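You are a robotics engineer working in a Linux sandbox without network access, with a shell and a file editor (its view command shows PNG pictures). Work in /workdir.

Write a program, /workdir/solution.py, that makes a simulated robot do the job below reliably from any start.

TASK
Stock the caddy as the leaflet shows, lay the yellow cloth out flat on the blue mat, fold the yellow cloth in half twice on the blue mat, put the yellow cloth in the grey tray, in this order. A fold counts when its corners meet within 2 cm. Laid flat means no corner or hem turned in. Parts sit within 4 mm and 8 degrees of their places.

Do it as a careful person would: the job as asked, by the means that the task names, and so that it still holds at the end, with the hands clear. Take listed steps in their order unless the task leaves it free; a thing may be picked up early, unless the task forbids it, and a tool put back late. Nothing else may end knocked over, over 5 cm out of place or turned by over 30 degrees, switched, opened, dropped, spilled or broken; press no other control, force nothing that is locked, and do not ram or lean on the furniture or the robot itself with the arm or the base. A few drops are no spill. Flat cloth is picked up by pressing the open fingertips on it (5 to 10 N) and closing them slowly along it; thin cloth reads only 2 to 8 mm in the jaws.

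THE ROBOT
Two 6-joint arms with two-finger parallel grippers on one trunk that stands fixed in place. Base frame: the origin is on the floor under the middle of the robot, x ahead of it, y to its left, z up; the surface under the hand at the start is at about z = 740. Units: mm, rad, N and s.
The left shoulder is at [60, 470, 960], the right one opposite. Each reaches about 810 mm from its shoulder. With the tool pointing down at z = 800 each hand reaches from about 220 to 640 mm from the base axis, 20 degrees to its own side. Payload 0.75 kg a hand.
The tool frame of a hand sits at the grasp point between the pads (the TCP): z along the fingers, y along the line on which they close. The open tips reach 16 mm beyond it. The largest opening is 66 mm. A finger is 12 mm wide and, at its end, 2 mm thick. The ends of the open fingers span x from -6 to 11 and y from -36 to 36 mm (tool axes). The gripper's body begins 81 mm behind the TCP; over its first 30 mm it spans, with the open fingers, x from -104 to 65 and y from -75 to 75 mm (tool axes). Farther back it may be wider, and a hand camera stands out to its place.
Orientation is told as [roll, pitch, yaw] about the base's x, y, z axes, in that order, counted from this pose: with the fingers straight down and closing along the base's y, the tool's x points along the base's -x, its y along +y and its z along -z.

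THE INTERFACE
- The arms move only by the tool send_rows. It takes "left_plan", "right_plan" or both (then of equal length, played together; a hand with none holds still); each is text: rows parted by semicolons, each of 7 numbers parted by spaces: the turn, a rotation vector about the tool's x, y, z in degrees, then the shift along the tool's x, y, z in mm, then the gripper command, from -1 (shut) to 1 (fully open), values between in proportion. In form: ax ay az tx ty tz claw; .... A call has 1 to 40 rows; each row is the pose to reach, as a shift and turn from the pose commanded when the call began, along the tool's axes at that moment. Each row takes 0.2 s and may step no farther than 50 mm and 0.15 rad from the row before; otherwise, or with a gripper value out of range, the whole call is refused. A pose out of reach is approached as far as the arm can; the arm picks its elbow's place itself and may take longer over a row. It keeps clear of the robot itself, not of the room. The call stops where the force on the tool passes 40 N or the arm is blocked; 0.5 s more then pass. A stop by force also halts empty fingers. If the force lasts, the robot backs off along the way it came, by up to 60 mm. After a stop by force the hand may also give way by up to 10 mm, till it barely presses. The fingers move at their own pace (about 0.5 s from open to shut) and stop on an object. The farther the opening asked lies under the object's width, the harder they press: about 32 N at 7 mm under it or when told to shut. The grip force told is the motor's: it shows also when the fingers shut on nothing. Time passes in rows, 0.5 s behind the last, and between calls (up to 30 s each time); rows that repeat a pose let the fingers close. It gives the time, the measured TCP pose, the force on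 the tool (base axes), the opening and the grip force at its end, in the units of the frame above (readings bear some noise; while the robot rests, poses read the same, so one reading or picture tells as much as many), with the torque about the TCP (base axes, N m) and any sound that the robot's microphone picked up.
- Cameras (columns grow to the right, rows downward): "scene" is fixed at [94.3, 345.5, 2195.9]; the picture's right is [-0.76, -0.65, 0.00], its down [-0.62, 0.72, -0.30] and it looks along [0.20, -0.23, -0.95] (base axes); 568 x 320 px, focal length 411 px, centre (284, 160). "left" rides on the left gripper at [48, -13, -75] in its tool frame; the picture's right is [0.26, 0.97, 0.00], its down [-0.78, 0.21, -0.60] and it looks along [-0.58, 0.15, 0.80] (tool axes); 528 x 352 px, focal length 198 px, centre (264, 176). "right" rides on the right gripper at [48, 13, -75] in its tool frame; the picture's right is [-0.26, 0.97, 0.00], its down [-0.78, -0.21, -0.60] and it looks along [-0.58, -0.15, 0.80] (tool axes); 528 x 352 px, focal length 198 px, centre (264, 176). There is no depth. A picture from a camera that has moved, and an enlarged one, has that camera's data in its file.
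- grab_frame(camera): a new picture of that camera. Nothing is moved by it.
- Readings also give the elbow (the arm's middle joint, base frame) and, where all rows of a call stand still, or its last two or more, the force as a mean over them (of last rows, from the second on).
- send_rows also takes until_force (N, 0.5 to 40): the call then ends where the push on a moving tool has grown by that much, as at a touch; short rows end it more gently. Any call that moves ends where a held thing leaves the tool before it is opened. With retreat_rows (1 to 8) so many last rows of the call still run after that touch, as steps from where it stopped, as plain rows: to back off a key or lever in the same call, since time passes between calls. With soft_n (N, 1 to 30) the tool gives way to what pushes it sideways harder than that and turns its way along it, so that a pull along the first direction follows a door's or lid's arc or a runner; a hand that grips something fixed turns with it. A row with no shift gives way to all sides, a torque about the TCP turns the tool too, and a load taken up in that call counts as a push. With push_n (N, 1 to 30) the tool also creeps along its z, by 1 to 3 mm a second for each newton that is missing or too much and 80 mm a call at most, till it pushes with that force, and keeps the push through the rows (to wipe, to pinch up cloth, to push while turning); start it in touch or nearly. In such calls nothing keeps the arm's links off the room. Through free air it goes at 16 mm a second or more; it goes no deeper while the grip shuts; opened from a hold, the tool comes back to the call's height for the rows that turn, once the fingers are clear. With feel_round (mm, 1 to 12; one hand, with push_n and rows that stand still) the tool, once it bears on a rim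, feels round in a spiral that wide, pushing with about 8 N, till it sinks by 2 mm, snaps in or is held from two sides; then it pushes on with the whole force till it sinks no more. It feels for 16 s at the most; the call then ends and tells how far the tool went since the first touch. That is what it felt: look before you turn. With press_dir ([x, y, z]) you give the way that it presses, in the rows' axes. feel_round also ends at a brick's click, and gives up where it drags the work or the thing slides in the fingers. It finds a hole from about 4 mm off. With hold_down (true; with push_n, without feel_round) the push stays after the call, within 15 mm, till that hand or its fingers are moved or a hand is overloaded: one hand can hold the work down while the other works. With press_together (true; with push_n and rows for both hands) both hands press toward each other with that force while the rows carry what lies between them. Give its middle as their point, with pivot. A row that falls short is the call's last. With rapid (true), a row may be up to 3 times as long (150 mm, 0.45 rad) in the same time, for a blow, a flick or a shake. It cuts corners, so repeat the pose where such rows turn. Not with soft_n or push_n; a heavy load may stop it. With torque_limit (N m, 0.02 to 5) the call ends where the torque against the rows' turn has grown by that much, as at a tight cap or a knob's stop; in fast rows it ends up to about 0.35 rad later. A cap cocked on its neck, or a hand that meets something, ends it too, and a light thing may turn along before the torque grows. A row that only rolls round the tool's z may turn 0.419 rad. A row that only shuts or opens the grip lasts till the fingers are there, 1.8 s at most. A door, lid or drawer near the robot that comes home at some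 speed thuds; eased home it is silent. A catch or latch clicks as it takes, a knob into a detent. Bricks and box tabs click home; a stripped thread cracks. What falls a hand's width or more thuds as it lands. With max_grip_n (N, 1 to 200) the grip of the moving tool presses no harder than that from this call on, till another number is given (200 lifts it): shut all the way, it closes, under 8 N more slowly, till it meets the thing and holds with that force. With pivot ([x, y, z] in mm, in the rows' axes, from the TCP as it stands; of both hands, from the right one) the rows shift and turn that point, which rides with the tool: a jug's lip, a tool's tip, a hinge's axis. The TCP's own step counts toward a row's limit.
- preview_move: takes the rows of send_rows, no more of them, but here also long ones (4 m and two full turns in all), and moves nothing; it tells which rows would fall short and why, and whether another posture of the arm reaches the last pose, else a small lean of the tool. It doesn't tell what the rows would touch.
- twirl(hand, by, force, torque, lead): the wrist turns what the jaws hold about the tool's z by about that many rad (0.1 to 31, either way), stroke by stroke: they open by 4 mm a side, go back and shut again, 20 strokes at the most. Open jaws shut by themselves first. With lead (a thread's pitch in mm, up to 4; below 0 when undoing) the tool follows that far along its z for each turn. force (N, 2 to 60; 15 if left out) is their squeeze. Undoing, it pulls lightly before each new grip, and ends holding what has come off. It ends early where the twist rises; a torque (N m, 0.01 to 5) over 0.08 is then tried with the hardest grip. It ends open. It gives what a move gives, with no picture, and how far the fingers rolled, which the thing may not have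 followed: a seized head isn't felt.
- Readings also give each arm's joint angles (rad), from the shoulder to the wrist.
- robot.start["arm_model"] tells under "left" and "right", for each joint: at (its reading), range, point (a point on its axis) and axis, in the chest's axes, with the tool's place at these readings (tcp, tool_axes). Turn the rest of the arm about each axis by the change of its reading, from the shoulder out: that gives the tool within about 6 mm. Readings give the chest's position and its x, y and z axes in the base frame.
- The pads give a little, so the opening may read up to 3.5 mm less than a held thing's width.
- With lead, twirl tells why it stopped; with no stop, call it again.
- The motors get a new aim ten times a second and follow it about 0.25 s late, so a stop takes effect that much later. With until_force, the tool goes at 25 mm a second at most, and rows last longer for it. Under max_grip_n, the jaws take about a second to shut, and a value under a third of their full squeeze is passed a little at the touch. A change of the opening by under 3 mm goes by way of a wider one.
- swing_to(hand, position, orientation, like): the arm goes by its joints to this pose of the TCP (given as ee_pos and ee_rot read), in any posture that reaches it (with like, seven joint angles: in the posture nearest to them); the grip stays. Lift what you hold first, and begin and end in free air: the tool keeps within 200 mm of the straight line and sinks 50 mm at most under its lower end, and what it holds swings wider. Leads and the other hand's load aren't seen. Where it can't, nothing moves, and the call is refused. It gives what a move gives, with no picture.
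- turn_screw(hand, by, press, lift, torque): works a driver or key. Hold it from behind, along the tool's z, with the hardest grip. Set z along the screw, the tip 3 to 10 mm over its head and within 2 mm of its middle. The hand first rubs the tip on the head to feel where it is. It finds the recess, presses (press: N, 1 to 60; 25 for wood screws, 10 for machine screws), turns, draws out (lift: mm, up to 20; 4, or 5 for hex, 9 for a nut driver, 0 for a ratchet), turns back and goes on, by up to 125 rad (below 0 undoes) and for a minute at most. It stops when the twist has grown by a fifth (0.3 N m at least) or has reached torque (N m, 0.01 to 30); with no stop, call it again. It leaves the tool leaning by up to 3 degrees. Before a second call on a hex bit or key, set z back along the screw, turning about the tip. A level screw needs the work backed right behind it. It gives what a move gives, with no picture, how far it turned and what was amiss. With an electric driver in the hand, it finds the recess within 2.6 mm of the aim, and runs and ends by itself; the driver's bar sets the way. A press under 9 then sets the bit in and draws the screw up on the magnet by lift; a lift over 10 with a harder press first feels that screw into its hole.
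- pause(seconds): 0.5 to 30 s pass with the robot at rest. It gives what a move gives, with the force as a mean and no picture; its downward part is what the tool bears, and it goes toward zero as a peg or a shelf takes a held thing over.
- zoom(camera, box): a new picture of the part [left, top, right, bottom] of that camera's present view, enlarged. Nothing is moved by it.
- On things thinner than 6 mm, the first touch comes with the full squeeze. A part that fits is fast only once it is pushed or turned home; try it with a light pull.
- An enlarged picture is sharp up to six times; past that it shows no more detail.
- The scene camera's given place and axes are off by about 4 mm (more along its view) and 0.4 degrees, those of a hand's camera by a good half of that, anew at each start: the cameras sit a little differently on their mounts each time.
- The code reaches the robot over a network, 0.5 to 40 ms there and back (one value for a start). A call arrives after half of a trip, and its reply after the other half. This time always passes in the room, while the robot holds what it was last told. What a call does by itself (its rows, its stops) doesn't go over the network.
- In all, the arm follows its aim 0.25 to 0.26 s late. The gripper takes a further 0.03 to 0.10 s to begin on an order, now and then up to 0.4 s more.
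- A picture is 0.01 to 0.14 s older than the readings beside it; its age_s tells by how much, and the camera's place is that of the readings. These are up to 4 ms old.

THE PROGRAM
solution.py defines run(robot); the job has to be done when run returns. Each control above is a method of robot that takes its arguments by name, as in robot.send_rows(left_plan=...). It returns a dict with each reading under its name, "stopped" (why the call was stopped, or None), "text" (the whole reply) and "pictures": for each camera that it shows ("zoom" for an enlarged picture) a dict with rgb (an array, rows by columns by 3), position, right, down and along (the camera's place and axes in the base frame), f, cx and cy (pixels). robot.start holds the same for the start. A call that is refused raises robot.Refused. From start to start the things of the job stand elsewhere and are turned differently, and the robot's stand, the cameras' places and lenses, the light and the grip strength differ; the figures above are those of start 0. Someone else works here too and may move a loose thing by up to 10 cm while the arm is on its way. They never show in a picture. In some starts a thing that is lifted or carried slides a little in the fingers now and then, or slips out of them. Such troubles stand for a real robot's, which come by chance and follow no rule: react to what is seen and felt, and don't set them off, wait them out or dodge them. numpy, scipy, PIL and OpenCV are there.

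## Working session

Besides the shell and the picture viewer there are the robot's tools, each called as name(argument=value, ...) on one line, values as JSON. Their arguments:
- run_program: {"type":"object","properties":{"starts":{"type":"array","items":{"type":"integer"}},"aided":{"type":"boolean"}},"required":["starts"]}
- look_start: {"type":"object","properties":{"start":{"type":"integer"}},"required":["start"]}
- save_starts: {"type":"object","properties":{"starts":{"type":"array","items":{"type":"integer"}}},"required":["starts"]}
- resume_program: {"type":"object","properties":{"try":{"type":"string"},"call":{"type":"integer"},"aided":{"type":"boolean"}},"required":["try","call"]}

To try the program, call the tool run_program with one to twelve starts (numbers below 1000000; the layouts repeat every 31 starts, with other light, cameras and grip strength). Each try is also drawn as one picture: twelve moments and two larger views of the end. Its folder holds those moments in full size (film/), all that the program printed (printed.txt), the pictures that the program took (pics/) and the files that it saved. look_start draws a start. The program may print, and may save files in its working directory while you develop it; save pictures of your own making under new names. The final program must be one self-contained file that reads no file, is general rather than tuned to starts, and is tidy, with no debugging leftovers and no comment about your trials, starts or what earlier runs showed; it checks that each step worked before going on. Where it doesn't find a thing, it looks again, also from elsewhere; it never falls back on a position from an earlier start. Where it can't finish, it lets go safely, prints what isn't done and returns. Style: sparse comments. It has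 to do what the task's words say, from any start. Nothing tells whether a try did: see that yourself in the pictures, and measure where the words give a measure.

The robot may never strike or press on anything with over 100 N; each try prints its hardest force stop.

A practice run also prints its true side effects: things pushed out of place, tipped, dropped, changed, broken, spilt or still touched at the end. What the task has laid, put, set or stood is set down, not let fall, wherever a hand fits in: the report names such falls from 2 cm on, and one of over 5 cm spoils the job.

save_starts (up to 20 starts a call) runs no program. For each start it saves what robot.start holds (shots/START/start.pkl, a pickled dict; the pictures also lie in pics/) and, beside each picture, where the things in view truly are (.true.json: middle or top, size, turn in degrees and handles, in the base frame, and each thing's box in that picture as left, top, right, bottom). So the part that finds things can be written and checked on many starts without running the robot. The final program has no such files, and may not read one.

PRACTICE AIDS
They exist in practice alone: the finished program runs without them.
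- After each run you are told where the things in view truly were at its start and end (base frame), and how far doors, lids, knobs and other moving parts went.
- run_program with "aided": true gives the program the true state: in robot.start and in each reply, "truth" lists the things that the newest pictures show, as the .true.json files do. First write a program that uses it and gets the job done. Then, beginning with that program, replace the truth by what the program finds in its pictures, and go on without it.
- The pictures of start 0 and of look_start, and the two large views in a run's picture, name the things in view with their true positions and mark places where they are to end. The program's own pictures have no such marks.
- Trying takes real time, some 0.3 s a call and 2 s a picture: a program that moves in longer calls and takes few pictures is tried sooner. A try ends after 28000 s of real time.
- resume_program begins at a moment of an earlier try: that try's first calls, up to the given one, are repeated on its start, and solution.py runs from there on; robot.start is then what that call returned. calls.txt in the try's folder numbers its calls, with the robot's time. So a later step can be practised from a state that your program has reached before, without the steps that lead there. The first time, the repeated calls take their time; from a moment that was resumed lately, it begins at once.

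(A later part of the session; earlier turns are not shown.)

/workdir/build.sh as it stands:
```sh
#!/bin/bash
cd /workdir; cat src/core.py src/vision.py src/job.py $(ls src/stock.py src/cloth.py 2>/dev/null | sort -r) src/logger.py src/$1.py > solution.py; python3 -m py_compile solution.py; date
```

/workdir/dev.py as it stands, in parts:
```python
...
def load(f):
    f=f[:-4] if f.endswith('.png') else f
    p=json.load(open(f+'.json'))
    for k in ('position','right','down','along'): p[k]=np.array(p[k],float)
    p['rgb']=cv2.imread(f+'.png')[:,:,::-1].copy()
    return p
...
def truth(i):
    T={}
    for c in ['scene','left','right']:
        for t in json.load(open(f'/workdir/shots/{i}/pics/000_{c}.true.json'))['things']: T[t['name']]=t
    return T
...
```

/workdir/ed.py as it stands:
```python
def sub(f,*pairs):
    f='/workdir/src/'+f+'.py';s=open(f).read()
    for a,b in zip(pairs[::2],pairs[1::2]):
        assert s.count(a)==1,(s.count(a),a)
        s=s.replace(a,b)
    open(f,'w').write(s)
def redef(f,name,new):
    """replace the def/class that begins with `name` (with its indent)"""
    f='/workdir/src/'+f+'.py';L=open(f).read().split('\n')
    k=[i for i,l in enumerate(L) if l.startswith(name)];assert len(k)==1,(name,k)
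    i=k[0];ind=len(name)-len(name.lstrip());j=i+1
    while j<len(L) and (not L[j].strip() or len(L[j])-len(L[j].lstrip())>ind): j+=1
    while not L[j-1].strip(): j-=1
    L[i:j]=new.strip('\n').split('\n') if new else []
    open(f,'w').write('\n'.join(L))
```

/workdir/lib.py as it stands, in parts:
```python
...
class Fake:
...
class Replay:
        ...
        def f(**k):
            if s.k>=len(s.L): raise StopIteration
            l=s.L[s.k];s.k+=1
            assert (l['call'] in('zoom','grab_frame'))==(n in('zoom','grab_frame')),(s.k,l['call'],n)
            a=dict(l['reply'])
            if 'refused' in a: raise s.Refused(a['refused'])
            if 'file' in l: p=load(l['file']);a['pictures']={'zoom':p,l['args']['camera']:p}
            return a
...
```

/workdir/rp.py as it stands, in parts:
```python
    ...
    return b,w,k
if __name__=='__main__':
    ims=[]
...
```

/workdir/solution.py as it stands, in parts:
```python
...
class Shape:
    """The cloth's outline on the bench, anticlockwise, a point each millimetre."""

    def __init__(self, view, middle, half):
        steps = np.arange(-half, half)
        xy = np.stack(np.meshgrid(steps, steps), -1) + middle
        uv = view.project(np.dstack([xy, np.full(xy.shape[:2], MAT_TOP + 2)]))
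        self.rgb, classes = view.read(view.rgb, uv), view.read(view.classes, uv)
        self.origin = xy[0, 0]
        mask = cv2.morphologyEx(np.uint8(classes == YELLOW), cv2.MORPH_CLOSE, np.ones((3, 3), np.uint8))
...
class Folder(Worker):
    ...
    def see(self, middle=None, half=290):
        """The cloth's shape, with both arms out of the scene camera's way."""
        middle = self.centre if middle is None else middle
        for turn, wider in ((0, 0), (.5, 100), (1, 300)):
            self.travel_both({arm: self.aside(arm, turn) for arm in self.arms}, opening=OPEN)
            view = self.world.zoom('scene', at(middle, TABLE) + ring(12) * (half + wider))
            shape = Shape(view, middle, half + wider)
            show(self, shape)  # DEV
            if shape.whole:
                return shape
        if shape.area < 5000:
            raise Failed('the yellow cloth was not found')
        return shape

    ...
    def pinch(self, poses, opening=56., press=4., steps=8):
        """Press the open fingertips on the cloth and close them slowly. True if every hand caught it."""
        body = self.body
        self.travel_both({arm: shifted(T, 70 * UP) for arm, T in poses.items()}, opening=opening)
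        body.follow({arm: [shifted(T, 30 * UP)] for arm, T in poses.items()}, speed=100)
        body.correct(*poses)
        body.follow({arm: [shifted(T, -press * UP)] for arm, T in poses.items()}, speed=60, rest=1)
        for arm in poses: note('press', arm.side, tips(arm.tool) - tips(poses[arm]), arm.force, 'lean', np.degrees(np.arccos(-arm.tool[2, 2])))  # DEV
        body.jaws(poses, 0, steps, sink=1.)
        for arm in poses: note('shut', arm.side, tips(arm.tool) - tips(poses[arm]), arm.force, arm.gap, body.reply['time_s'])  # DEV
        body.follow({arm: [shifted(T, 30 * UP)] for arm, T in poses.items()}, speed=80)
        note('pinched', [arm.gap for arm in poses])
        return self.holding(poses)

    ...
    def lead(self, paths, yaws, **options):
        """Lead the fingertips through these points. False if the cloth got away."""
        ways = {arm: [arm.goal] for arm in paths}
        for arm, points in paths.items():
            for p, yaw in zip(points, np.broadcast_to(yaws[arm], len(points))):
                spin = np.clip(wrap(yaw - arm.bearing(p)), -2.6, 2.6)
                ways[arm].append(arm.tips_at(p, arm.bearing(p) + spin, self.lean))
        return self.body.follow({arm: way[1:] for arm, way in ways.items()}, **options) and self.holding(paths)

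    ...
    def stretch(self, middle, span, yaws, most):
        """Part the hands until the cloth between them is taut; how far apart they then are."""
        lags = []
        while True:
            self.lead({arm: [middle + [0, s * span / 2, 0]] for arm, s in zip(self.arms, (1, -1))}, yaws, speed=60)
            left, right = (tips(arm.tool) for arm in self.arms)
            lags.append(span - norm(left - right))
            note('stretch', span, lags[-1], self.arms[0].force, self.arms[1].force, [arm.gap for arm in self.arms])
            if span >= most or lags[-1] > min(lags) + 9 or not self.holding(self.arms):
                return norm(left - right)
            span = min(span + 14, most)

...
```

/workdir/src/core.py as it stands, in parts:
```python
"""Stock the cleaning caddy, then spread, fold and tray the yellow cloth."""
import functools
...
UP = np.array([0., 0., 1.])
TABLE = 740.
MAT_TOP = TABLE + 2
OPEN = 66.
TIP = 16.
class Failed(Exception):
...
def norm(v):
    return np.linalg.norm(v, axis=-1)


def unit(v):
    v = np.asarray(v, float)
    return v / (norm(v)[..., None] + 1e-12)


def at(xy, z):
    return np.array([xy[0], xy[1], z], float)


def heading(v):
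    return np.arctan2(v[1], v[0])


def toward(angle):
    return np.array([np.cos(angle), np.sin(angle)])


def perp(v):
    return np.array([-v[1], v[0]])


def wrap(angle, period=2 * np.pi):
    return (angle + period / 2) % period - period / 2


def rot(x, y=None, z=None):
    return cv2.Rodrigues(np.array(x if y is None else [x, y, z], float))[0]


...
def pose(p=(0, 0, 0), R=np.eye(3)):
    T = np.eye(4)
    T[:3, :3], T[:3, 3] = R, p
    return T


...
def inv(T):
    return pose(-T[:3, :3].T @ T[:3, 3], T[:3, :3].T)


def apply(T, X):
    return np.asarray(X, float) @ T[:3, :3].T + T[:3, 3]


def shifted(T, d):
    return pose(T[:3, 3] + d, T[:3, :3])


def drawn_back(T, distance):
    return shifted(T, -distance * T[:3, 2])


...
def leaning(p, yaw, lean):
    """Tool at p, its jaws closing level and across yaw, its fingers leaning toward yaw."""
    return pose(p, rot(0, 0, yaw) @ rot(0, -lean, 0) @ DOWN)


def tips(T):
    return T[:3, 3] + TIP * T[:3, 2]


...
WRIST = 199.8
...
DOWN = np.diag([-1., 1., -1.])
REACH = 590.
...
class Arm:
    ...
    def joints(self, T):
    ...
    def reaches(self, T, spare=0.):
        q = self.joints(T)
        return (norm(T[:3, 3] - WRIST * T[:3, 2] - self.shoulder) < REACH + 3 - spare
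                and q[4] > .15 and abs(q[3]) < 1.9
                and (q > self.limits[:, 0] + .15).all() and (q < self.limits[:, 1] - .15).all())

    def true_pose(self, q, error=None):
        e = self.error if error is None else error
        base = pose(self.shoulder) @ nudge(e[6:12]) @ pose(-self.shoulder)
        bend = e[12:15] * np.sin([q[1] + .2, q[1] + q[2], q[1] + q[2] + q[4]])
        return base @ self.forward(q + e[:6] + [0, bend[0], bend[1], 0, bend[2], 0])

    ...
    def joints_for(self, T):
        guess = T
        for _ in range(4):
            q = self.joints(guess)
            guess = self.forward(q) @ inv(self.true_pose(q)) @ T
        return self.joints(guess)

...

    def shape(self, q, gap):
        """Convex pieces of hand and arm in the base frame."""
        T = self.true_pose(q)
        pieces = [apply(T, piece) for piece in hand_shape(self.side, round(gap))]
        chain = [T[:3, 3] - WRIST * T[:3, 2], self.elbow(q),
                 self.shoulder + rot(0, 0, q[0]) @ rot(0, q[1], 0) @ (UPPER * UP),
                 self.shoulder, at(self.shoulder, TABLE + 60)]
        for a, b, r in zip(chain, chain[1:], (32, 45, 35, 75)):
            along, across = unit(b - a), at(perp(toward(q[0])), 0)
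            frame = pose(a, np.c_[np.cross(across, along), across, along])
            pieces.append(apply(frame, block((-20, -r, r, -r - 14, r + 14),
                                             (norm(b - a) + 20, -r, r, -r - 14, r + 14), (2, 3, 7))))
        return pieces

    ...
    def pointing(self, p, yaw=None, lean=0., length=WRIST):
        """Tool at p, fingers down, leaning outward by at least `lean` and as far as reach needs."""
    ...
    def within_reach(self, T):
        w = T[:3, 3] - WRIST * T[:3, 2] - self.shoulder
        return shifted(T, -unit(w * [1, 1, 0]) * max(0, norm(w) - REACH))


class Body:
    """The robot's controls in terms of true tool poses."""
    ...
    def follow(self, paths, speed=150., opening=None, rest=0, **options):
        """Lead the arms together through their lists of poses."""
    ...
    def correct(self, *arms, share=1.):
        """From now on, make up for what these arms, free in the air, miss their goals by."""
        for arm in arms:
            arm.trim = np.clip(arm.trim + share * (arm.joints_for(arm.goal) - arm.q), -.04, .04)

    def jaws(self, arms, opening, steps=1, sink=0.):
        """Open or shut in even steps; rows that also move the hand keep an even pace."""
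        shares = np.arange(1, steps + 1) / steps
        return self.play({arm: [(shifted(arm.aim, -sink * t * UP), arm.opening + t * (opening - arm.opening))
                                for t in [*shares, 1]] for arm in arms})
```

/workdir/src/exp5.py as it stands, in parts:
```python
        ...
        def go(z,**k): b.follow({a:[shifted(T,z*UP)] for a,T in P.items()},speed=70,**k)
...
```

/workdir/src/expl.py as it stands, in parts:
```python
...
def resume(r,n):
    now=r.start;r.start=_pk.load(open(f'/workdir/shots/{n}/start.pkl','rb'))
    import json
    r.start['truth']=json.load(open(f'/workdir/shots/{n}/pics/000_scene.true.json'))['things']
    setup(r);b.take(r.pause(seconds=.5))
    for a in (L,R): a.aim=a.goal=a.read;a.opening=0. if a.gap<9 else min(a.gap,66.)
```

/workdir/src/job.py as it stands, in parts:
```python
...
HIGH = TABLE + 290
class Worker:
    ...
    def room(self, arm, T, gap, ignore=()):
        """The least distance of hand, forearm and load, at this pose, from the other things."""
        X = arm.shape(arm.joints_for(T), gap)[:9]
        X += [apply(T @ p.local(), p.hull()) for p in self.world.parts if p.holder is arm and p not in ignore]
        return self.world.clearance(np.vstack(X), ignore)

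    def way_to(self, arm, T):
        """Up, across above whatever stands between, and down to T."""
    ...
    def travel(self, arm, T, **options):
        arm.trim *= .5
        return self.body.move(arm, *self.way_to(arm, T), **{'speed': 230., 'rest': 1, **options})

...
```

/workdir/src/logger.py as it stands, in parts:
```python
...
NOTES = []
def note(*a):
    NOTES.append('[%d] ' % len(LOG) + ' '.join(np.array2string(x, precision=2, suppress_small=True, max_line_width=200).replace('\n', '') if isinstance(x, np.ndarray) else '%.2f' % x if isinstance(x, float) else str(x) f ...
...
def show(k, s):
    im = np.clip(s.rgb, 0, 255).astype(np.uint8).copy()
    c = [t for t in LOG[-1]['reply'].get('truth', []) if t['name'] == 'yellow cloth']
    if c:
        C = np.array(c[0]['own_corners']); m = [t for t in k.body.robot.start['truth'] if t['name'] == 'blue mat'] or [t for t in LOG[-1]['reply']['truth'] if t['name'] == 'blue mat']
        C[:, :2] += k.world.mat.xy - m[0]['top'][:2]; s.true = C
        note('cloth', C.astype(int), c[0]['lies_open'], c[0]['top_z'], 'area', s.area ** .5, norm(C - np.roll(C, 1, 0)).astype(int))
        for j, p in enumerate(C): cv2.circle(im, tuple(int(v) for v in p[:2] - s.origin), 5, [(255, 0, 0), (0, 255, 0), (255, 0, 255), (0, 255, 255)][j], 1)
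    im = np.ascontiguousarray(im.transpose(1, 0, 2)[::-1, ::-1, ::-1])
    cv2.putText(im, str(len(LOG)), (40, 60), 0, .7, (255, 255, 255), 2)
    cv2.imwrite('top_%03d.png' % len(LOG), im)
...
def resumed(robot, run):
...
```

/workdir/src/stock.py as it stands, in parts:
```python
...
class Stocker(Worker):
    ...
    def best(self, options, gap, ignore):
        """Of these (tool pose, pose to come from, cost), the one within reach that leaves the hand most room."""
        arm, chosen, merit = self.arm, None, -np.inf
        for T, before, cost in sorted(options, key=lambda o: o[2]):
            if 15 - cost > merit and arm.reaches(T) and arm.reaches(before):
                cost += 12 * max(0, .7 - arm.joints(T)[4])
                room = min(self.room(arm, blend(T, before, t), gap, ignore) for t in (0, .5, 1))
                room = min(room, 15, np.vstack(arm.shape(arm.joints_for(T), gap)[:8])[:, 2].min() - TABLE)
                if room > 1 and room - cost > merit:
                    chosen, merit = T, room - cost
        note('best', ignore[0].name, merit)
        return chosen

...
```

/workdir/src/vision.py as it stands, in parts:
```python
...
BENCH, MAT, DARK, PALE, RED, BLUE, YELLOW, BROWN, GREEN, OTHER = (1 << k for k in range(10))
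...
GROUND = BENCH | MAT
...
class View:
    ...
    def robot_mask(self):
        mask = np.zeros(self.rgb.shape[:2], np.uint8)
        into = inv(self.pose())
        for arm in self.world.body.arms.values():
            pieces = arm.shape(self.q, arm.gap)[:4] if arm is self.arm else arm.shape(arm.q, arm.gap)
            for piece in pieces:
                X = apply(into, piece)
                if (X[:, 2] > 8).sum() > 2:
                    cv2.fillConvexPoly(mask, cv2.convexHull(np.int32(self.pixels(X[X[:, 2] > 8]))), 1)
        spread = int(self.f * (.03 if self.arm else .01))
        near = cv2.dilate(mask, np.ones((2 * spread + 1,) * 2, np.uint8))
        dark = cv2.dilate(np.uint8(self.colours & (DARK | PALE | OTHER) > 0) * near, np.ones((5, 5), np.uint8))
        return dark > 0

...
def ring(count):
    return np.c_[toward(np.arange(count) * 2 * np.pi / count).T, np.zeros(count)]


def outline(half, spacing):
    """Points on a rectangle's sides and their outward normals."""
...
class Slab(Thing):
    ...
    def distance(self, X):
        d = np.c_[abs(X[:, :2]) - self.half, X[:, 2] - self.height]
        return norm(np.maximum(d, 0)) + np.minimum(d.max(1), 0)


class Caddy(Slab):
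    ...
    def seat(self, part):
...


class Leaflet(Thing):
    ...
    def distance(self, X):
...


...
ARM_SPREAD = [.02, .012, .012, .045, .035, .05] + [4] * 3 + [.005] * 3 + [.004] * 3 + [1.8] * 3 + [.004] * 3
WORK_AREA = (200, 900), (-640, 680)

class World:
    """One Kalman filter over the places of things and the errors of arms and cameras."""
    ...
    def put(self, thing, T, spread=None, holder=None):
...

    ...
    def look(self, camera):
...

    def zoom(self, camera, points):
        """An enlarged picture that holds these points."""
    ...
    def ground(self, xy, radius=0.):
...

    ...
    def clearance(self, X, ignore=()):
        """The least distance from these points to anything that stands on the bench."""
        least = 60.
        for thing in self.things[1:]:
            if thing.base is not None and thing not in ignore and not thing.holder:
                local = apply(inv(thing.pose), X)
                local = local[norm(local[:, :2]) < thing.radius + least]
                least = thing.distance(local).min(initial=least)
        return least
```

View /workdir/v/a.png

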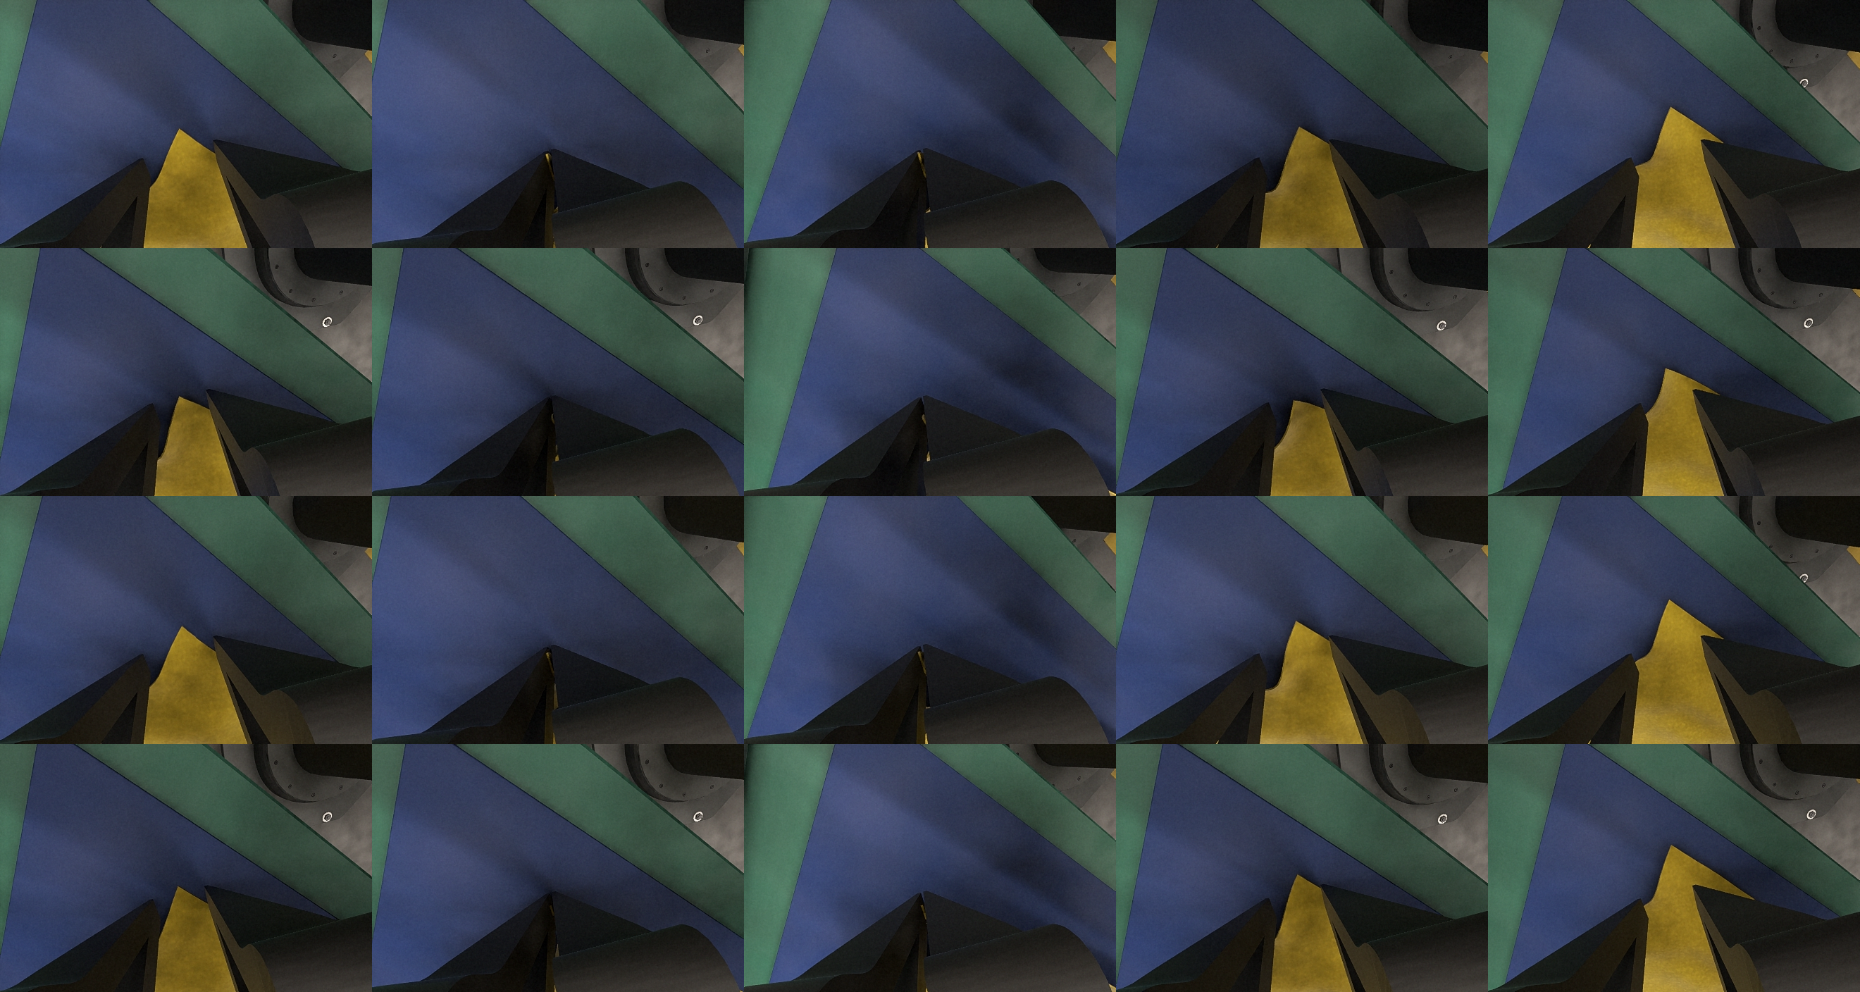

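```bash
cd /workdir
cp src/cloth.py v/cloth_v1.py; python3 - <<'E'
from ed import *
sub('core',"""    def shape(self, q, gap):
        \"\"\"Convex pieces of hand and arm in the base frame.\"\"\"
        T = self.true_pose(q)
""","""    def shape(self, T, gap, links=4):
        \"\"\"Convex pieces of the hand and of so many links behind it, in the base frame.\"\"\"
        q = self.joints(T)
""","(32, 45, 35, 75)):","(32, 45, 35, 75)[:links]):")
sub('vision',"arm.shape(self.q, arm.gap)[:4] if arm is self.arm else arm.shape(arm.q, arm.gap)","arm.shape(arm.tool, arm.gap)[:4 if arm is self.arm else None]")
sub('job',"X = arm.shape(arm.joints_for(T), gap)[:9]","X = arm.shape(T, gap, 1)")
sub('stock',"arm.shape(arm.joints_for(T), gap)[:8]","arm.shape(T, gap, 0)")
sub('vision',"        least = 60.\n","        least = min(60., np.maximum(X[:, 0] - PLINTH[0], X[:, 2] - PLINTH[1]).min())\n","WORK_AREA =","PLINTH = 185., 835.\nWORK_AREA =")
E
cat > src/cloth.py <<'E'


# ---------------------------------------------------------------- the cloth

SIDE = 280.
DIAGONALS = np.array([[1., 1.], [-1., 1.], [-1., -1.], [1., -1.]])


def turned(points, angle):
    return np.asarray(points, float) @ rot(0, 0, angle)[:2, :2].T


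def plan_view(view, middle, half):
    """The bench points of a millimetre grid, and where the view shows them."""
    steps = np.arange(-half, half)
    xy = np.stack(np.meshgrid(steps, steps), -1) + np.round(middle)
    return xy, view.project(np.dstack([xy, np.full(xy.shape[:2], MAT_TOP + 3)]))


class Shape:
    """The cloth's outline on the bench, anticlockwise, a point each millimetre."""

    def __init__(self, view, middle, half):
        xy, uv = plan_view(view, middle, half)
        classes, self.origin = view.read(view.classes, uv), xy[0, 0]
        self.rgb = view.read(view.rgb, uv)  # DEV
        mask = cv2.morphologyEx(np.uint8(classes == YELLOW), cv2.MORPH_CLOSE, np.ones((3, 3), np.uint8))
        contours = cv2.findContours(mask, cv2.RETR_EXTERNAL, cv2.CHAIN_APPROX_NONE)[0]
        contour = max(contours, key=cv2.contourArea, default=None)
        self.area = 0 if contour is None else cv2.contourArea(contour)
        self.whole = False
        if self.area < 5000:
            return
        self.mask = cv2.fillPoly(0 * mask, [contour], 1)
        u, v = contour[::-1, 0].T
        unseen = cv2.dilate(np.pad(np.uint8(classes == 0)[1:-1, 1:-1], 1, constant_values=1), np.ones((7, 7), np.uint8))
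        self.whole = unseen[v, u].sum() < 4
        points = np.mean([np.roll(np.c_[u, v], k, 0) for k in range(-2, 3)], 0) + self.origin
        run = np.r_[0, np.cumsum(norm(np.diff(points, axis=0)))]
        self.points = np.array([np.interp(np.arange(run[-1]), run, c) for c in points.T]).T
        middle, _, angle = cv2.minAreaRect(np.float32(self.points))
        self.middle, self.angle = np.array(middle), wrap(np.radians(angle), np.pi / 2)
        self.ends = (self.points @ turned(DIAGONALS, self.angle).T).argmax(0)
        self.quad = self.points[self.ends]
        self.sides = norm(np.roll(self.quad, -1, 0) - self.quad)

    def point(self, i):
        return self.points[np.asarray(i) % len(self.points)]

    def covers(self, xy):
        u, v = np.moveaxis(np.clip(np.int32(xy - self.origin), 0, len(self.mask) - 1), -1, 0)
        return self.mask[v, u] > 0

    def inward(self, i):
        return perp(unit(self.point(i + 22) - self.point(i - 22)))

    def angles(self, span):
        """The inner angle at each point in degrees, between the points that far before and after it."""
        after, before = (np.roll(self.points, k, 0) - self.points for k in (-span, span))
        return np.degrees(heading(before.T) - heading(after.T)) % 360

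    def vertices(self):
        angles = (self.angles(12) + self.angles(25)) / 2
        least = np.min([np.roll(angles, k) for k in range(-15, 16)], 0)
        return np.flatnonzero((angles == least) & (angles < 145))

    def is_flat(self):
        return (self.area > (.97 * SIDE) ** 2 and self.sides.min() > .94 * SIDE
                and self.angles(14)[self.ends].max() < 116)

    def hem_likeness(self, i, j):
        """How much the outline from i on to j looks like one whole hem between two corners."""
        chord = self.point(j) - self.point(i)
        between = self.point(np.arange(i, j if j > i else j + len(self.points))) - self.point(i)
        bulge = (between @ -perp(unit(chord))).max()
        short = SIDE - 8 - norm(chord)
        angles = self.angles(25)[[i, j]]
        corners = .3 + .7 * np.exp(-((angles - 90) / np.where(angles > 90, 22, 45)) ** 2)
        return np.exp(-(short / (45 if short > 0 else 18)) ** 2 - (bulge / 30) ** 2) * corners.prod()


class Grip:
    """Where and how wide the fingertips take a point of the outline."""

    def __init__(self, shape, i, extra=0.):
        angle = shape.angles(25)[i % len(shape.points)]
        self.shape, self.inward = shape, shape.inward(i)
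        self.xy = shape.point(i) + (np.interp(angle, [45, 80, 105, 130], [19, 12, 12, 16]) + extra) * self.inward
        self.opening = min(OPEN, np.interp(angle, [100, 130], [38, 58]) + 2 * extra)


class Handler(Worker):
    """Pinches, carries and lays cloth."""

    def __init__(self, body, world):
        super().__init__(body, world)
        self.arms = [body.left, body.right]

    def travel_both(self, poses, **options):
        for arm in poses:
            arm.trim *= .5
        ways = {arm: self.way_to(arm, T) for arm, T in poses.items()}
        return self.body.follow(ways, **{'speed': 230., **options})

    def see(self, middle=None, half=290):
        """The cloth's shape, with both arms out of the scene camera's way."""
        middle = self.world.mat.xy if middle is None else middle
        for turn, wider in ((.1, 0), (.6, 120), (-.5, 300), (1.1, 420)):
            aside = {arm: arm.shoulder[:2] + 300 * toward(np.sign(arm.shoulder[1]) * turn) for arm in self.arms}
            self.travel_both({arm: arm.pointing(at(xy, HIGH - 40)) for arm, xy in aside.items()})
            view = self.world.zoom('scene', at(middle, TABLE) + ring(12) * (half + wider))
            shape = Shape(view, middle, half + wider)
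            show(self, shape)  # DEV
            if shape.whole:
                return shape
        if shape.area < 5000:
            raise Failed('the yellow cloth was not found')
        return shape

    @staticmethod
    def apart(poses, gap):
        a, b = (np.vstack(arm.shape(T, gap, 1)) for arm, T in poses.items())
        return cKDTree(a).query(b, distance_upper_bound=60)[0].min()

    def pinch_options(self, arm, grip):
        """Poses with both fingertips on the bench that close across the grip, cheapest first."""
        options, bearing = [], arm.bearing(grip.xy)
        for spin, lean in itertools.product(np.arange(-2.2, 2.21, .2), np.arange(-.8, .81, .1)):
            off = abs(wrap(bearing + spin - heading(grip.inward), np.pi))
            T = leaning(at(grip.xy, self.world.ground(grip.xy)), bearing + spin, lean)
            options.append((shifted(drawn_back(T, TIP), 6 * abs(np.sin(lean)) * UP),
                            4 * off + 14 * off ** 2 + abs(spin) + 3 * abs(lean) + 10 * lean ** 2))
        options.sort(key=lambda o: o[1])
        return list(itertools.islice(((T, cost) for T, cost in options if arm.reaches(T) and arm.joints(T)[4] > .4
                                      and self.room(arm, T, grip.opening) > 5), 50))

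    def plan_pinch(self, grips):
        """The cheapest way to take the grips, as {arm: (grip, pose)}, with the hands clear of each other."""
        choices = []
        for arms in itertools.permutations(self.arms, len(grips)):
            options = [self.pinch_options(arm, grip) for arm, grip in zip(arms, grips)]
            choices += [(sum(cost for _, cost in c), arms, c) for c in itertools.product(*options)]
        for cost, arms, choice in sorted(choices, key=lambda c: c[0])[:1500]:
            poses = {arm: T for arm, (T, _) in zip(arms, choice)}
            if len(poses) == 1 or self.apart(poses, 40) > 22:
                note('plan', cost, [(a.side, g.xy.round().tolist(), int(np.degrees(wrap(heading(poses[a][:, 1]) - heading(perp(g.inward)), np.pi))), int(np.degrees(np.arccos(-poses[a][2, 2] * .99999))), int(g.opening)) for a, g in zip(arms, grips)])
                return {arm: (grips[arms.index(arm)], poses[arm]) for arm in self.arms if arm in arms}
        return None

    def unmoved(self, arm, grip):
        """Whether the hand's camera shows the cloth where the scene camera did."""
        view = self.world.look(arm.side)
        xy, uv = plan_view(view, grip.xy, 70)
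        classes = view.read(view.classes, uv)
        wrong = np.uint8(np.where(grip.shape.covers(xy), classes & GROUND > 0, classes == YELLOW))
        note('unmoved', cv2.distanceTransform(wrong, cv2.DIST_L2, 3).max())
        return cv2.distanceTransform(np.pad(wrong, 1), cv2.DIST_L2, 3).max() < 8

    def pinch(self, plan, checked=True):
        """Press the open fingertips on the cloth and close them slowly. True if every hand caught it."""
        body, opening = self.body, max(grip.opening for grip, _ in plan.values())

        def above(height):
            return {arm: [drawn_back(T, height) if height > 0 else shifted(T, height * UP)] for arm, (_, T) in plan.items()}

        self.travel_both({arm: way[0] for arm, way in above(55).items()}, opening=OPEN)
        if checked and not all(self.unmoved(arm, grip) for arm, (grip, _) in plan.items()):
            return False
        body.follow(above(28), speed=80, opening=opening)
        body.correct(*plan)
        body.follow(above(-2.5), speed=60, rest=1)
        for arm in plan: note('press', arm.side, tips(arm.tool) - tips(plan[arm][1]), arm.force)  # DEV
        body.jaws(plan, 0, 8, sink=.5)
        body.follow(above(22), speed=80)
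        note('pinched', [arm.gap for arm in plan])
        if not self.holding(plan):
            body.follow(above(6), speed=80)
            self.release(plan)
            return False
        return True

    @staticmethod
    def holding(arms):
        return all(arm.gap > .5 for arm in arms)

    def release(self, arms):
        self.body.jaws(arms, 40, 3, sink=-1.)
        self.body.follow({arm: [drawn_back(arm.goal, 50)] for arm in arms}, speed=110)

    def steer(self, paths, turn):
        """Poses along the fingertips' paths that turn by `turn` in all and lean as reach and room need."""
        def posed(p, attitude):
            R = rot(*attitude[1:], 0) @ rot(0, 0, attitude[0]) @ DOWN
            return drawn_back(pose(p, R), TIP)

        def strain(arm, attitude):
            T = posed(paths[arm][k], attitude)
            q, others = arm.joints(T), {**poses, arm: T}
            excess = [(norm(drawn_back(T, WRIST)[:3, 3] - arm.shoulder) - REACH + 8) / 2, 20 * (.5 - q[4]),
                      20 * (q[4] - 1.9), 20 * (abs(q[3]) - 1.3), 20 * (abs(q[5]) - 2.6), (22 - self.room(arm, T, 20)) / 3,
                      (35 - self.apart(others, 20)) / 4 if len(paths) > 1 else 0]
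            return (np.square(np.maximum(excess, 0)).sum() + 3 * (attitude[0] - wanted[arm]) ** 2
                    + 4 * norm(attitude[1:]) ** 2 + 8 * norm(attitude - before[arm]) ** 2)

        attitudes, ways = {}, {arm: [] for arm in paths}
        for arm in paths:
            lean = unit(np.cross(-UP, arm.goal[:3, 2])) * np.arccos(np.clip(-arm.goal[2, 2], -1, 1))
            attitudes[arm] = np.array([heading(rot(-lean) @ arm.goal[:3, 1]) - np.pi / 2, *lean[:2]])
        wanted, count = {arm: a[0] for arm, a in attitudes.items()}, len(next(iter(paths.values())))
        for k in range(count):
            before, wanted = dict(attitudes), {arm: yaw + turn / count for arm, yaw in wanted.items()}
            poses = {arm: posed(paths[arm][k], attitudes[arm]) for arm in paths}
            for step, arm in itertools.product((.24, .16, .1, .06, .03), paths):
                attitudes[arm] = min(attitudes[arm] + step * np.r_[np.zeros((1, 3)), np.eye(3), -np.eye(3)],
                                     key=lambda attitude: strain(arm, attitude))
                poses[arm] = posed(paths[arm][k], attitudes[arm])
            for arm in paths:
                ways[arm].append(arm.within_reach(poses[arm]))
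        note('steer room', [int(min(self.room(a, T, 20) for T in w)) for a, w in ways.items()], 'apart', min(self.apart(dict(zip(ways, Ts)), 20) for Ts in zip(*ways.values())) if len(ways) > 1 else '', 'short', [int(max(norm(tips(T) - p) for T, p in zip(w, paths[a]))) for a, w in ways.items()], 'end', [np.degrees(a - [wanted[arm], 0, 0]).astype(int).tolist() for arm, a in attitudes.items()])
        return ways

    def lead(self, paths, turn=0., **options):
        """Lead the fingertips through these points. False if the cloth got away."""
        done = self.body.follow(self.steer(paths, turn), **options)
        if not done: note('STOPPED', self.body.reply['stopped'], self.body.reply['text'][:150])  # DEV
        return done and self.holding(paths)

    def hoist(self, goals, turn):
        """Raise the cloth, and turn it as it goes, till the fingertips are at their goals."""
        now = {arm: tips(arm.goal) for arm in goals}
        begin, end = np.mean(list(now.values()), 0), np.mean(list(goals.values()), 0)
        shares = np.arange(1, 8) / 7
        return self.lead({arm: [begin + (end - begin) * [t ** 2, t ** 2, min(1, 1.25 * t)]
                                + rot(0, 0, turn * t ** 1.5) @ (p - begin) for t in shares]
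                          for arm, p in now.items()}, turn, speed=200, rest=1)

    def stretch(self, most):
        """Part the hands until the cloth between them is taut; how far apart they then are."""
        left, right = (tips(arm.goal) for arm in self.arms)
        middle, along, span, lags = (left + right) / 2, unit(left - right), norm(left - right), []
        while span < most and self.holding(self.arms):
            span = min(span + 14, most)
            self.lead({arm: [middle + s * along * span / 2] for arm, s in zip(self.arms, (1, -1))}, speed=60)
            lags.append(span - norm(np.subtract(*(tips(arm.tool) for arm in self.arms))))
            if lags[-1] > min(*lags, 2) + 9:
                break
        note('stretch', span, np.array(lags))
        return norm(np.subtract(*(tips(arm.tool) for arm in self.arms))) - 5

    def lay(self, ends, way, length, drag=50., floor=MAT_TOP):
        """Trail the hanging cloth along `way`, sinking till the fingertips lie at their ends."""
        track = [(-length - drag, length + 15), (-length + 15, length - 35), (-.6 * length, .63 * length),
                 (-.45 * length, .46 * length), (-.3 * length, .3 * length), (-.12 * length, .11 * length), (0, 8)]
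        return self.lead({arm: [at(end + s * way, floor + z) for s, z in track] for arm, end in ends.items()}, speed=140)

    def put_down(self, arms):
        """Bring whatever the hands still hold down to the mat, and let go."""
        middle = self.world.mat.xy
        for arm in sorted(arms, key=lambda a: a.gap):
            p = tips(arm.goal)
            if p[2] > MAT_TOP + 30:
                note('PUT DOWN', arm.side, arm.gap)
                if self.holding([arm]) and not (len(arms) > 1 and all(a.opening == 0 and a.gap > .5 for a in arms)):
                    way = unit(arm.shoulder[:2] * [0, 1] - middle * [0, 1] + [-300, 0]) * [-1, .4]
                    self.hoist({arm: at(middle - 110 * way, MAT_TOP + 390)}, 0) and self.lay({arm: middle + 170 * way}, way, 330)
                self.release([arm])
                self.travel(arm, arm.pointing(at(arm.shoulder[:2] + [300, 0], HIGH)))
        if any(arm.opening == 0 for arm in arms):
            self.release([arm for arm in arms if arm.opening == 0])


class Folder(Handler):
    def __init__(self, body, world):
        super().__init__(body, world)
        self.centre, self.angle = self.place_for(SIDE)
        self.held, self.misses = [], 0

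    def place_for(self, span):
        """The middle and turn of the best place for cloth of this width: on the mat, near, clear of the caddy."""
        world, mat = self.world, self.world.mat

        def cost(place):
            middle, angle = place
            X = outline(np.array([SIDE, span]) / 2, 45)[0] @ rot(0, 0, angle).T + at(middle, MAT_TOP + 25)
            over = mat.distance(apply(inv(mat.pose), X * [1, 1, 0])).max()
            near = world.caddy.distance(apply(inv(world.caddy.pose), X)).min()
            return ((3 if span <= SIDE else .2) * max(0, over + 14) + max(0, 90 - near) ** 2 / 50
                    + .3 * middle[0] + .2 * abs(middle[1]) + 60 * abs(angle))

        steps = np.arange(-100, 61, 10)
        return min(((mat.xy + [x, y], a) for x in steps[5:] for y in steps for a in np.arange(-.2, .21, .1)), key=cost)

    def trail(self, plan):
        """Lift the cloth by one point and lay it out on the mat behind that point."""
        (arm,), length = plan, 1.33 * SIDE
        way = unit([.45, -1]) if arm is self.body.right else unit([1, .25])
        end = self.centre + way * (length - 135 if arm is self.body.right else 185)
        turn = np.clip(wrap(heading(-way) - heading(plan[arm][0].inward)), -1.5, 1.5)
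        if self.hoist({arm: at(end - way * (length + 30), MAT_TOP + length + 30)}, turn):
            self.lay({arm: end}, way, length, 30)
        self.held = [end]

    def spread(self, plan, most):
        """Lift the cloth by two points, draw it taut and lay it on the mat toward the robot."""
        chord = np.subtract(*(grip.xy for grip, _ in plan.values()))
        centre, angle = self.place_for(max(SIDE, min(most, norm(chord) + 40)))
        way, along = -toward(angle), perp(toward(angle))
        top = at(centre - way * 110, MAT_TOP + SIDE + 50)
        if self.hoist(dict.fromkeys(plan, top), wrap(heading(along) - heading(chord))):
            span = self.stretch(most)
            length = np.interp(span, [150, 250, 370], [SIDE + 30, SIDE - 5, .78 * SIDE])
            ends = {arm: centre + way * (SIDE / 2 - 32) + s * along * span / 2 for arm, s in zip(self.arms, (1, -1))}
            self.held = list(ends.values())
            if self.holding(plan):
                self.lay(ends, way, length)

    def pairs(self, shape, doubt):
        """Pairs of outline points worth lifting, the most promising first, and whether they look like a hem."""
        rated = []
        for i, j in itertools.permutations(shape.vertices(), 2):
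            fresh = np.prod([.7 if any(norm(shape.point(k) - p) < 60 for p in self.held) else 1 for k in (i, j)])
            hem, span = shape.hem_likeness(i, j), norm(shape.point(i) - shape.point(j))
            if shape.area > .38 * SIDE ** 2 and not doubt:
                rated.append((hem * fresh, i, j, True))
            if i < j and span > 150:
                rated.append((.12 * span / 400 * (fresh if len(self.held) > 1 else 1) ** .3, i, j, False))
        note('pairs', [(round(r[0], 2), int(norm(shape.point(r[1]) - shape.point(r[2]))), r[3]) for r in sorted(rated, reverse=True)[:3]])
        return [r[1:] for r in sorted(rated, reverse=True)[:5]]

    def lies_well(self, shape):
        mat = self.world.mat
        over = mat.distance(apply(inv(mat.pose), np.c_[shape.quad, np.zeros(4)])).max()
        note('lies', over, np.degrees(shape.angle - self.angle), shape.sides, shape.angles(14)[shape.ends], shape.middle - self.centre)
        return over < 8 and abs(shape.angle) < .4

    def flatten(self):
        best, stuck = 0, 0
        for _ in range(20):
            shape = self.see() if self.held else self.see(self.world.mat.xy + [100, -200], 380)
            if self.lies_well(shape) and shape.is_flat():
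                return shape
            stuck = 0 if shape.area > 1.08 * best or shape.area > .75 * SIDE ** 2 else stuck + (not self.misses)
            best = max(best, shape.area) if stuck < 3 else 0
            extra, plan = min(5 * self.misses, 12), None
            for i, j, hem in self.pairs(shape, stuck == 2)[self.misses // 2:] if stuck < 3 else []:
                plan = self.plan_pinch([Grip(shape, i, extra), Grip(shape, j, extra)])
                if plan:
                    break
            else:
                merit = norm(shape.points - shape.middle) - shape.angles(25)
                for i in np.roll(sorted(shape.vertices(), key=lambda k: -merit[k]), -(self.misses // 2)):
                    plan = plan or self.plan_pinch([Grip(shape, i, extra + 3)])
            if not plan:
                raise Failed('the hands cannot get at the cloth')
            if not self.pinch(plan, checked=not self.misses):
                self.misses += 1
                continue
            self.misses = 0
            if len(plan) == 1:
                self.trail(plan)
            else:
                self.spread(plan, SIDE - 8 if hem and shape.area > .7 * SIDE ** 2 else 1.35 * SIDE)
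            self.put_down(plan)
        raise Failed('the cloth could not be laid flat')

    def fold(self, shape, moves, extra, short):
        """Lay two corners of the outline on two others. False if they were not caught."""
        grips = [Grip(shape, shape.ends[a], extra) for a, _ in moves]
        plan = self.plan_pinch(grips)
        if not plan or not self.pinch(plan):
            return False
        paths = {}
        for arm, (grip, _) in plan.items():
            goal = Grip(shape, shape.ends[moves[grips.index(grip)][1]], extra).xy
            goal = goal - short * unit(goal - grip.xy)
            paths[arm] = [at(grip.xy + t * (goal - grip.xy), MAT_TOP + 12 + .38 * norm(goal - grip.xy) * np.sin(np.pi * t))
                          for t in np.arange(1, 11) / 10]
        self.lead(paths, speed=110, rest=1)
        for arm in plan: note('fold end', tips(arm.tool) - paths[arm][-1])  # DEV
        self.put_down(plan)
        return True

    def into_tray(self, shape, corner, extra):
        arm, tray = self.body.right, self.world.tray
        grip = Grip(shape, shape.ends[corner], extra)
        options = self.pinch_options(arm, grip)
        if not options or not self.pinch({arm: (grip, options[0][0])}):
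            return False
        way = unit(max(turned(DIAGONALS, tray.yaw), key=lambda d: -d @ grip.inward))
        length = (shape.points @ grip.inward).max() - grip.xy @ grip.inward
        end = tray.xy + way * norm(grip.xy - shape.middle)
        if self.hoist({arm: at(end - way * (length + 10), TABLE + length + 60)}, wrap(heading(-way) - heading(grip.inward))):
            self.lay({arm: end}, way, length, 10, TABLE + 6)
        self.put_down([arm])
        return True
E
cat > src/exp6.py <<'E'
@logged
def run(robot):
    b,w,alt=resumed(robot,'013_start19');f=Folder(b,w)
    s=f.see();f.lies_well(s);note(s.is_flat())
    f.fold(s,[(0,1),(3,2)],0,15)
    s=f.see();f.lies_well(s)
    f.fold(s,[(0,3),(1,2)],6,15)
    s=f.see();f.lies_well(s)
    f.into_tray(s,2,12)
    s=f.see(w.tray.xy);f.lies_well(s)
E
cat > an12.py <<'E'
from lib import *
import sys,time
def square(c,a,hx,hy):
    class V:
        def project(s,X): return X[...,:2]
        def read(s,im,uv):
            d=turned(uv-c,-a);return np.where((abs(d)<[hx,hy]).all(-1),YELLOW,MAT)
        classes=rgb=None
    return Shape(V(),c,200)
def setup(n):
    b=Body(Fake(pickle.load(open(f'shots/{n}/start.pkl','rb'))));w=World(b);T=truth(n)
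    m=np.array(T['blue mat']['top']);w.put(w.mat,pose(at(m,740)));w.put(w.tray,pose(at(m+[-67,-335,0],740)))
    w.put(w.leaflet,pose(at(T['leaflet']['centre'],740),rot(0,0,np.radians(T['leaflet']['yaw']+90))) if 'leaflet' in T else pose(at(m+[320,60,0],740)))
    c=T['cleaning caddy'];w.put(w.caddy,pose(at(c['centre'],740),rot(0,0,np.radians(c['yaw']))))
    for p in w.parts: w.put(p,pose(w.caddy.seat(p)));p.stocked=True
    def play(rows,**k):
        for a,r in rows.items(): a.aim,a.opening=r[-1];a.read=a.goal;a.gap=max(a.opening,1.5)
        return True
    b.play=play;f=Folder(b,w);f.unmoved=lambda *a:True
    return b,w,f
if __name__=='__main__':
  for n in map(int,sys.argv[1:]):
    t=time.time();b,w,f=setup(n);NOTES.clear();c,a=f.centre,f.angle
    print(n,'mat',w.mat.xy,'caddy',w.caddy.xy,int(np.degrees(w.caddy.yaw)),'place',c-w.mat.xy,round(a,2))
    s=square(c,a,140,140);p=f.plan_pinch([Grip(s,s.ends[0]),Grip(s,s.ends[3])])
    if p: f.pinch(p);f.spread(p,272)
    r=[f.fold(s,[(0,1),(3,2)],0,15),f.fold(square(c+turned([-70,0],a),a,70,140),[(0,3),(1,2)],6,15),f.into_tray(square(c+turned([-70,-70],a),a,70,70),2,12)]
    for x in NOTES:
        if 'plan' in x or ('steer' in x and (min(eval(x.split('room ')[1].split(' apart')[0]))<10 or max(eval(x.split('short ')[1].split(' end')[0]))>2)): print('   ',x[4:])
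    print('   ',r,round(time.time()-t))
E
python3 an12.py 19 12 17 10 0; ./build.sh exp6
```

```text
19 mat [425. -90.] caddy [357. 193.] -90 place [-40. -40.] 0.0
    plan 24.31 [('left', [515.0, -0.0], -55, 34, 38), ('right', [515.0, -260.0], 1, 0, 38)]
    plan 24.31 [('left', [515.0, -0.0], -55, 34, 38), ('right', [515.0, -260.0], 1, 0, 38)]
    plan 7.43 [('left', [371.0, -4.0], -8, 17, 50), ('right', [259.0, -4.0], 10, 5, 50)]
    steer room [35, 24] apart 31.35 short [4, 0] end [[12, -63, -15], [48, 0, -3]]
    steer room [-6] apart  short [0] end [[0, 0, 0]]
    [True, True, True] 9
12 mat [475. -40.] caddy [408. 172.] 61 place [-30. -40.] 0.0
    plan 22.64 [('left', [575.0, 50.0], -48, 40, 38), ('right', [575.0, -210.0], 3, 0, 38)]
    plan 22.64 [('left', [575.0, 50.0], -48, 40, 38), ('right', [575.0, -210.0], 3, 0, 38)]
    plan 17.90 [('right', [431.0, 46.0], 33, 22, 50), ('left', [319.0, 46.0], 19, 28, 50)]
    steer room [-6] apart  short [0] end [[0, 0, 0]]
    [True, True, True] 8
17 mat [425. -90.] caddy [357. 138.] -87 place [-40. -40.] 0.0
    plan 24.31 [('left', [515.0, -0.0], -55, 34, 38), ('right', [515.0, -260.0], 1, 0, 38)]
    plan 24.31 [('left', [515.0, -0.0], -55, 34, 38), ('right', [515.0, -260.0], 1, 0, 38)]
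    steer room [-6] apart  short [0] end [[0, 0, 0]]
    [True, False, True] 8
10 mat [425. -40.] caddy [376. 188.] 84 place [-40. -40.] 0.0
    plan 13.89 [('left', [515.0, 50.0], -29, 34, 38), ('right', [515.0, -210.0], -4, 0, 38)]
    plan 13.89 [('left', [515.0, 50.0], -29, 34, 38), ('right', [515.0, -210.0], -4, 0, 38)]
    steer room [-6] apart  short [0] end [[0, 0, 0]]
    [True, False, True] 8
0 mat [425.  60.] caddy [337. 392.] -90 place [-40. -40.] 0.0
    plan 3.65 [('left', [515.0, 150.0], 1, 0, 38), ('right', [515.0, -110.0], 4, 5, 38)]
    plan 3.65 [('left', [515.0, 150.0], 1, 0, 38), ('right', [515.0, -110.0], 4, 5, 38)]
    plan 14.97 [('left', [371.0, 146.0], -1, 22, 50), ('right', [259.0, 146.0], -29, 28, 50)]
    steer room [-6] apart  short [0] end [[0, 0, 0]]
    [True, True, True] 8
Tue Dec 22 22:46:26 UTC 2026
```

resume_program(try="013_start19", call=101, aided=true)

```text
start 19: the program ran to its end; ended at 299 s after 31 calls; force stops 0; side effects: none; picture: runs/016_start19/film.png
truly, at the start (base frame, mm): cleaning caddy middle [357.0, 193.0, 758.0], turned -90.0 degrees; alcohol dispenser middle [500.0, 233.0, 789.0], turned 21.0 degrees; flux remover can middle [635.0, 296.0, 802.0], turned -80.0 degrees; lacquer bottle middle [515.0, 157.0, 786.0], turned -180.0 degrees; swab tube middle [470.0, 350.0, 792.0], turned -146.0 degrees; flux bottle middle [602.0, 183.0, 790.0], turned -152.0 degrees; solder tube middle [331.0, 401.0, 780.0], turned 126.0 degrees; yellow cloth middle [579.0, -457.0, 755.0], its own corners [[561.0, -506.0, 741.0], [599.0, -540.0, 755.0], [650.0, -356.0, 741.0], [531.0, -438.0, 741.0]], 26% lying open; blue mat top [425.0, -90.0, 742.0], turned -90.0 degrees; clean tray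 top [358.0, -425.0, 744.0], turned -90.0 degrees; grey tray middle [358.0, -425.0, 750.0], turned -90.0 degrees
truly, at the end (base frame, mm): cleaning caddy middle [357.0, 193.0, 758.0], turned -90.0 degrees; alcohol dispenser middle [500.0, 233.0, 789.0], turned 21.0 degrees; flux remover can middle [635.0, 296.0, 802.0], turned -80.0 degrees; lacquer bottle middle [515.0, 157.0, 786.0], turned -180.0 degrees; swab tube middle [470.0, 350.0, 792.0], turned -146.0 degrees; flux bottle middle [602.0, 183.0, 790.0], turned -152.0 degrees; solder tube middle [331.0, 401.0, 780.0], turned 126.0 degrees; yellow cloth middle [341.0, -453.0, 758.0], its own corners [[375.0, -419.0, 744.0], [377.0, -361.0, 745.0], [215.0, -532.0, 769.0], [257.0, -544.0, 744.0]], 32% lying open; blue mat top [425.0, -90.0, 742.0], turned -90.0 degrees; clean tray top [350.0, -435.0, 744.0], turned -87.0 degrees; grey tray middle [350.0, -435.0, 750.0], turned -87.0 degrees
```

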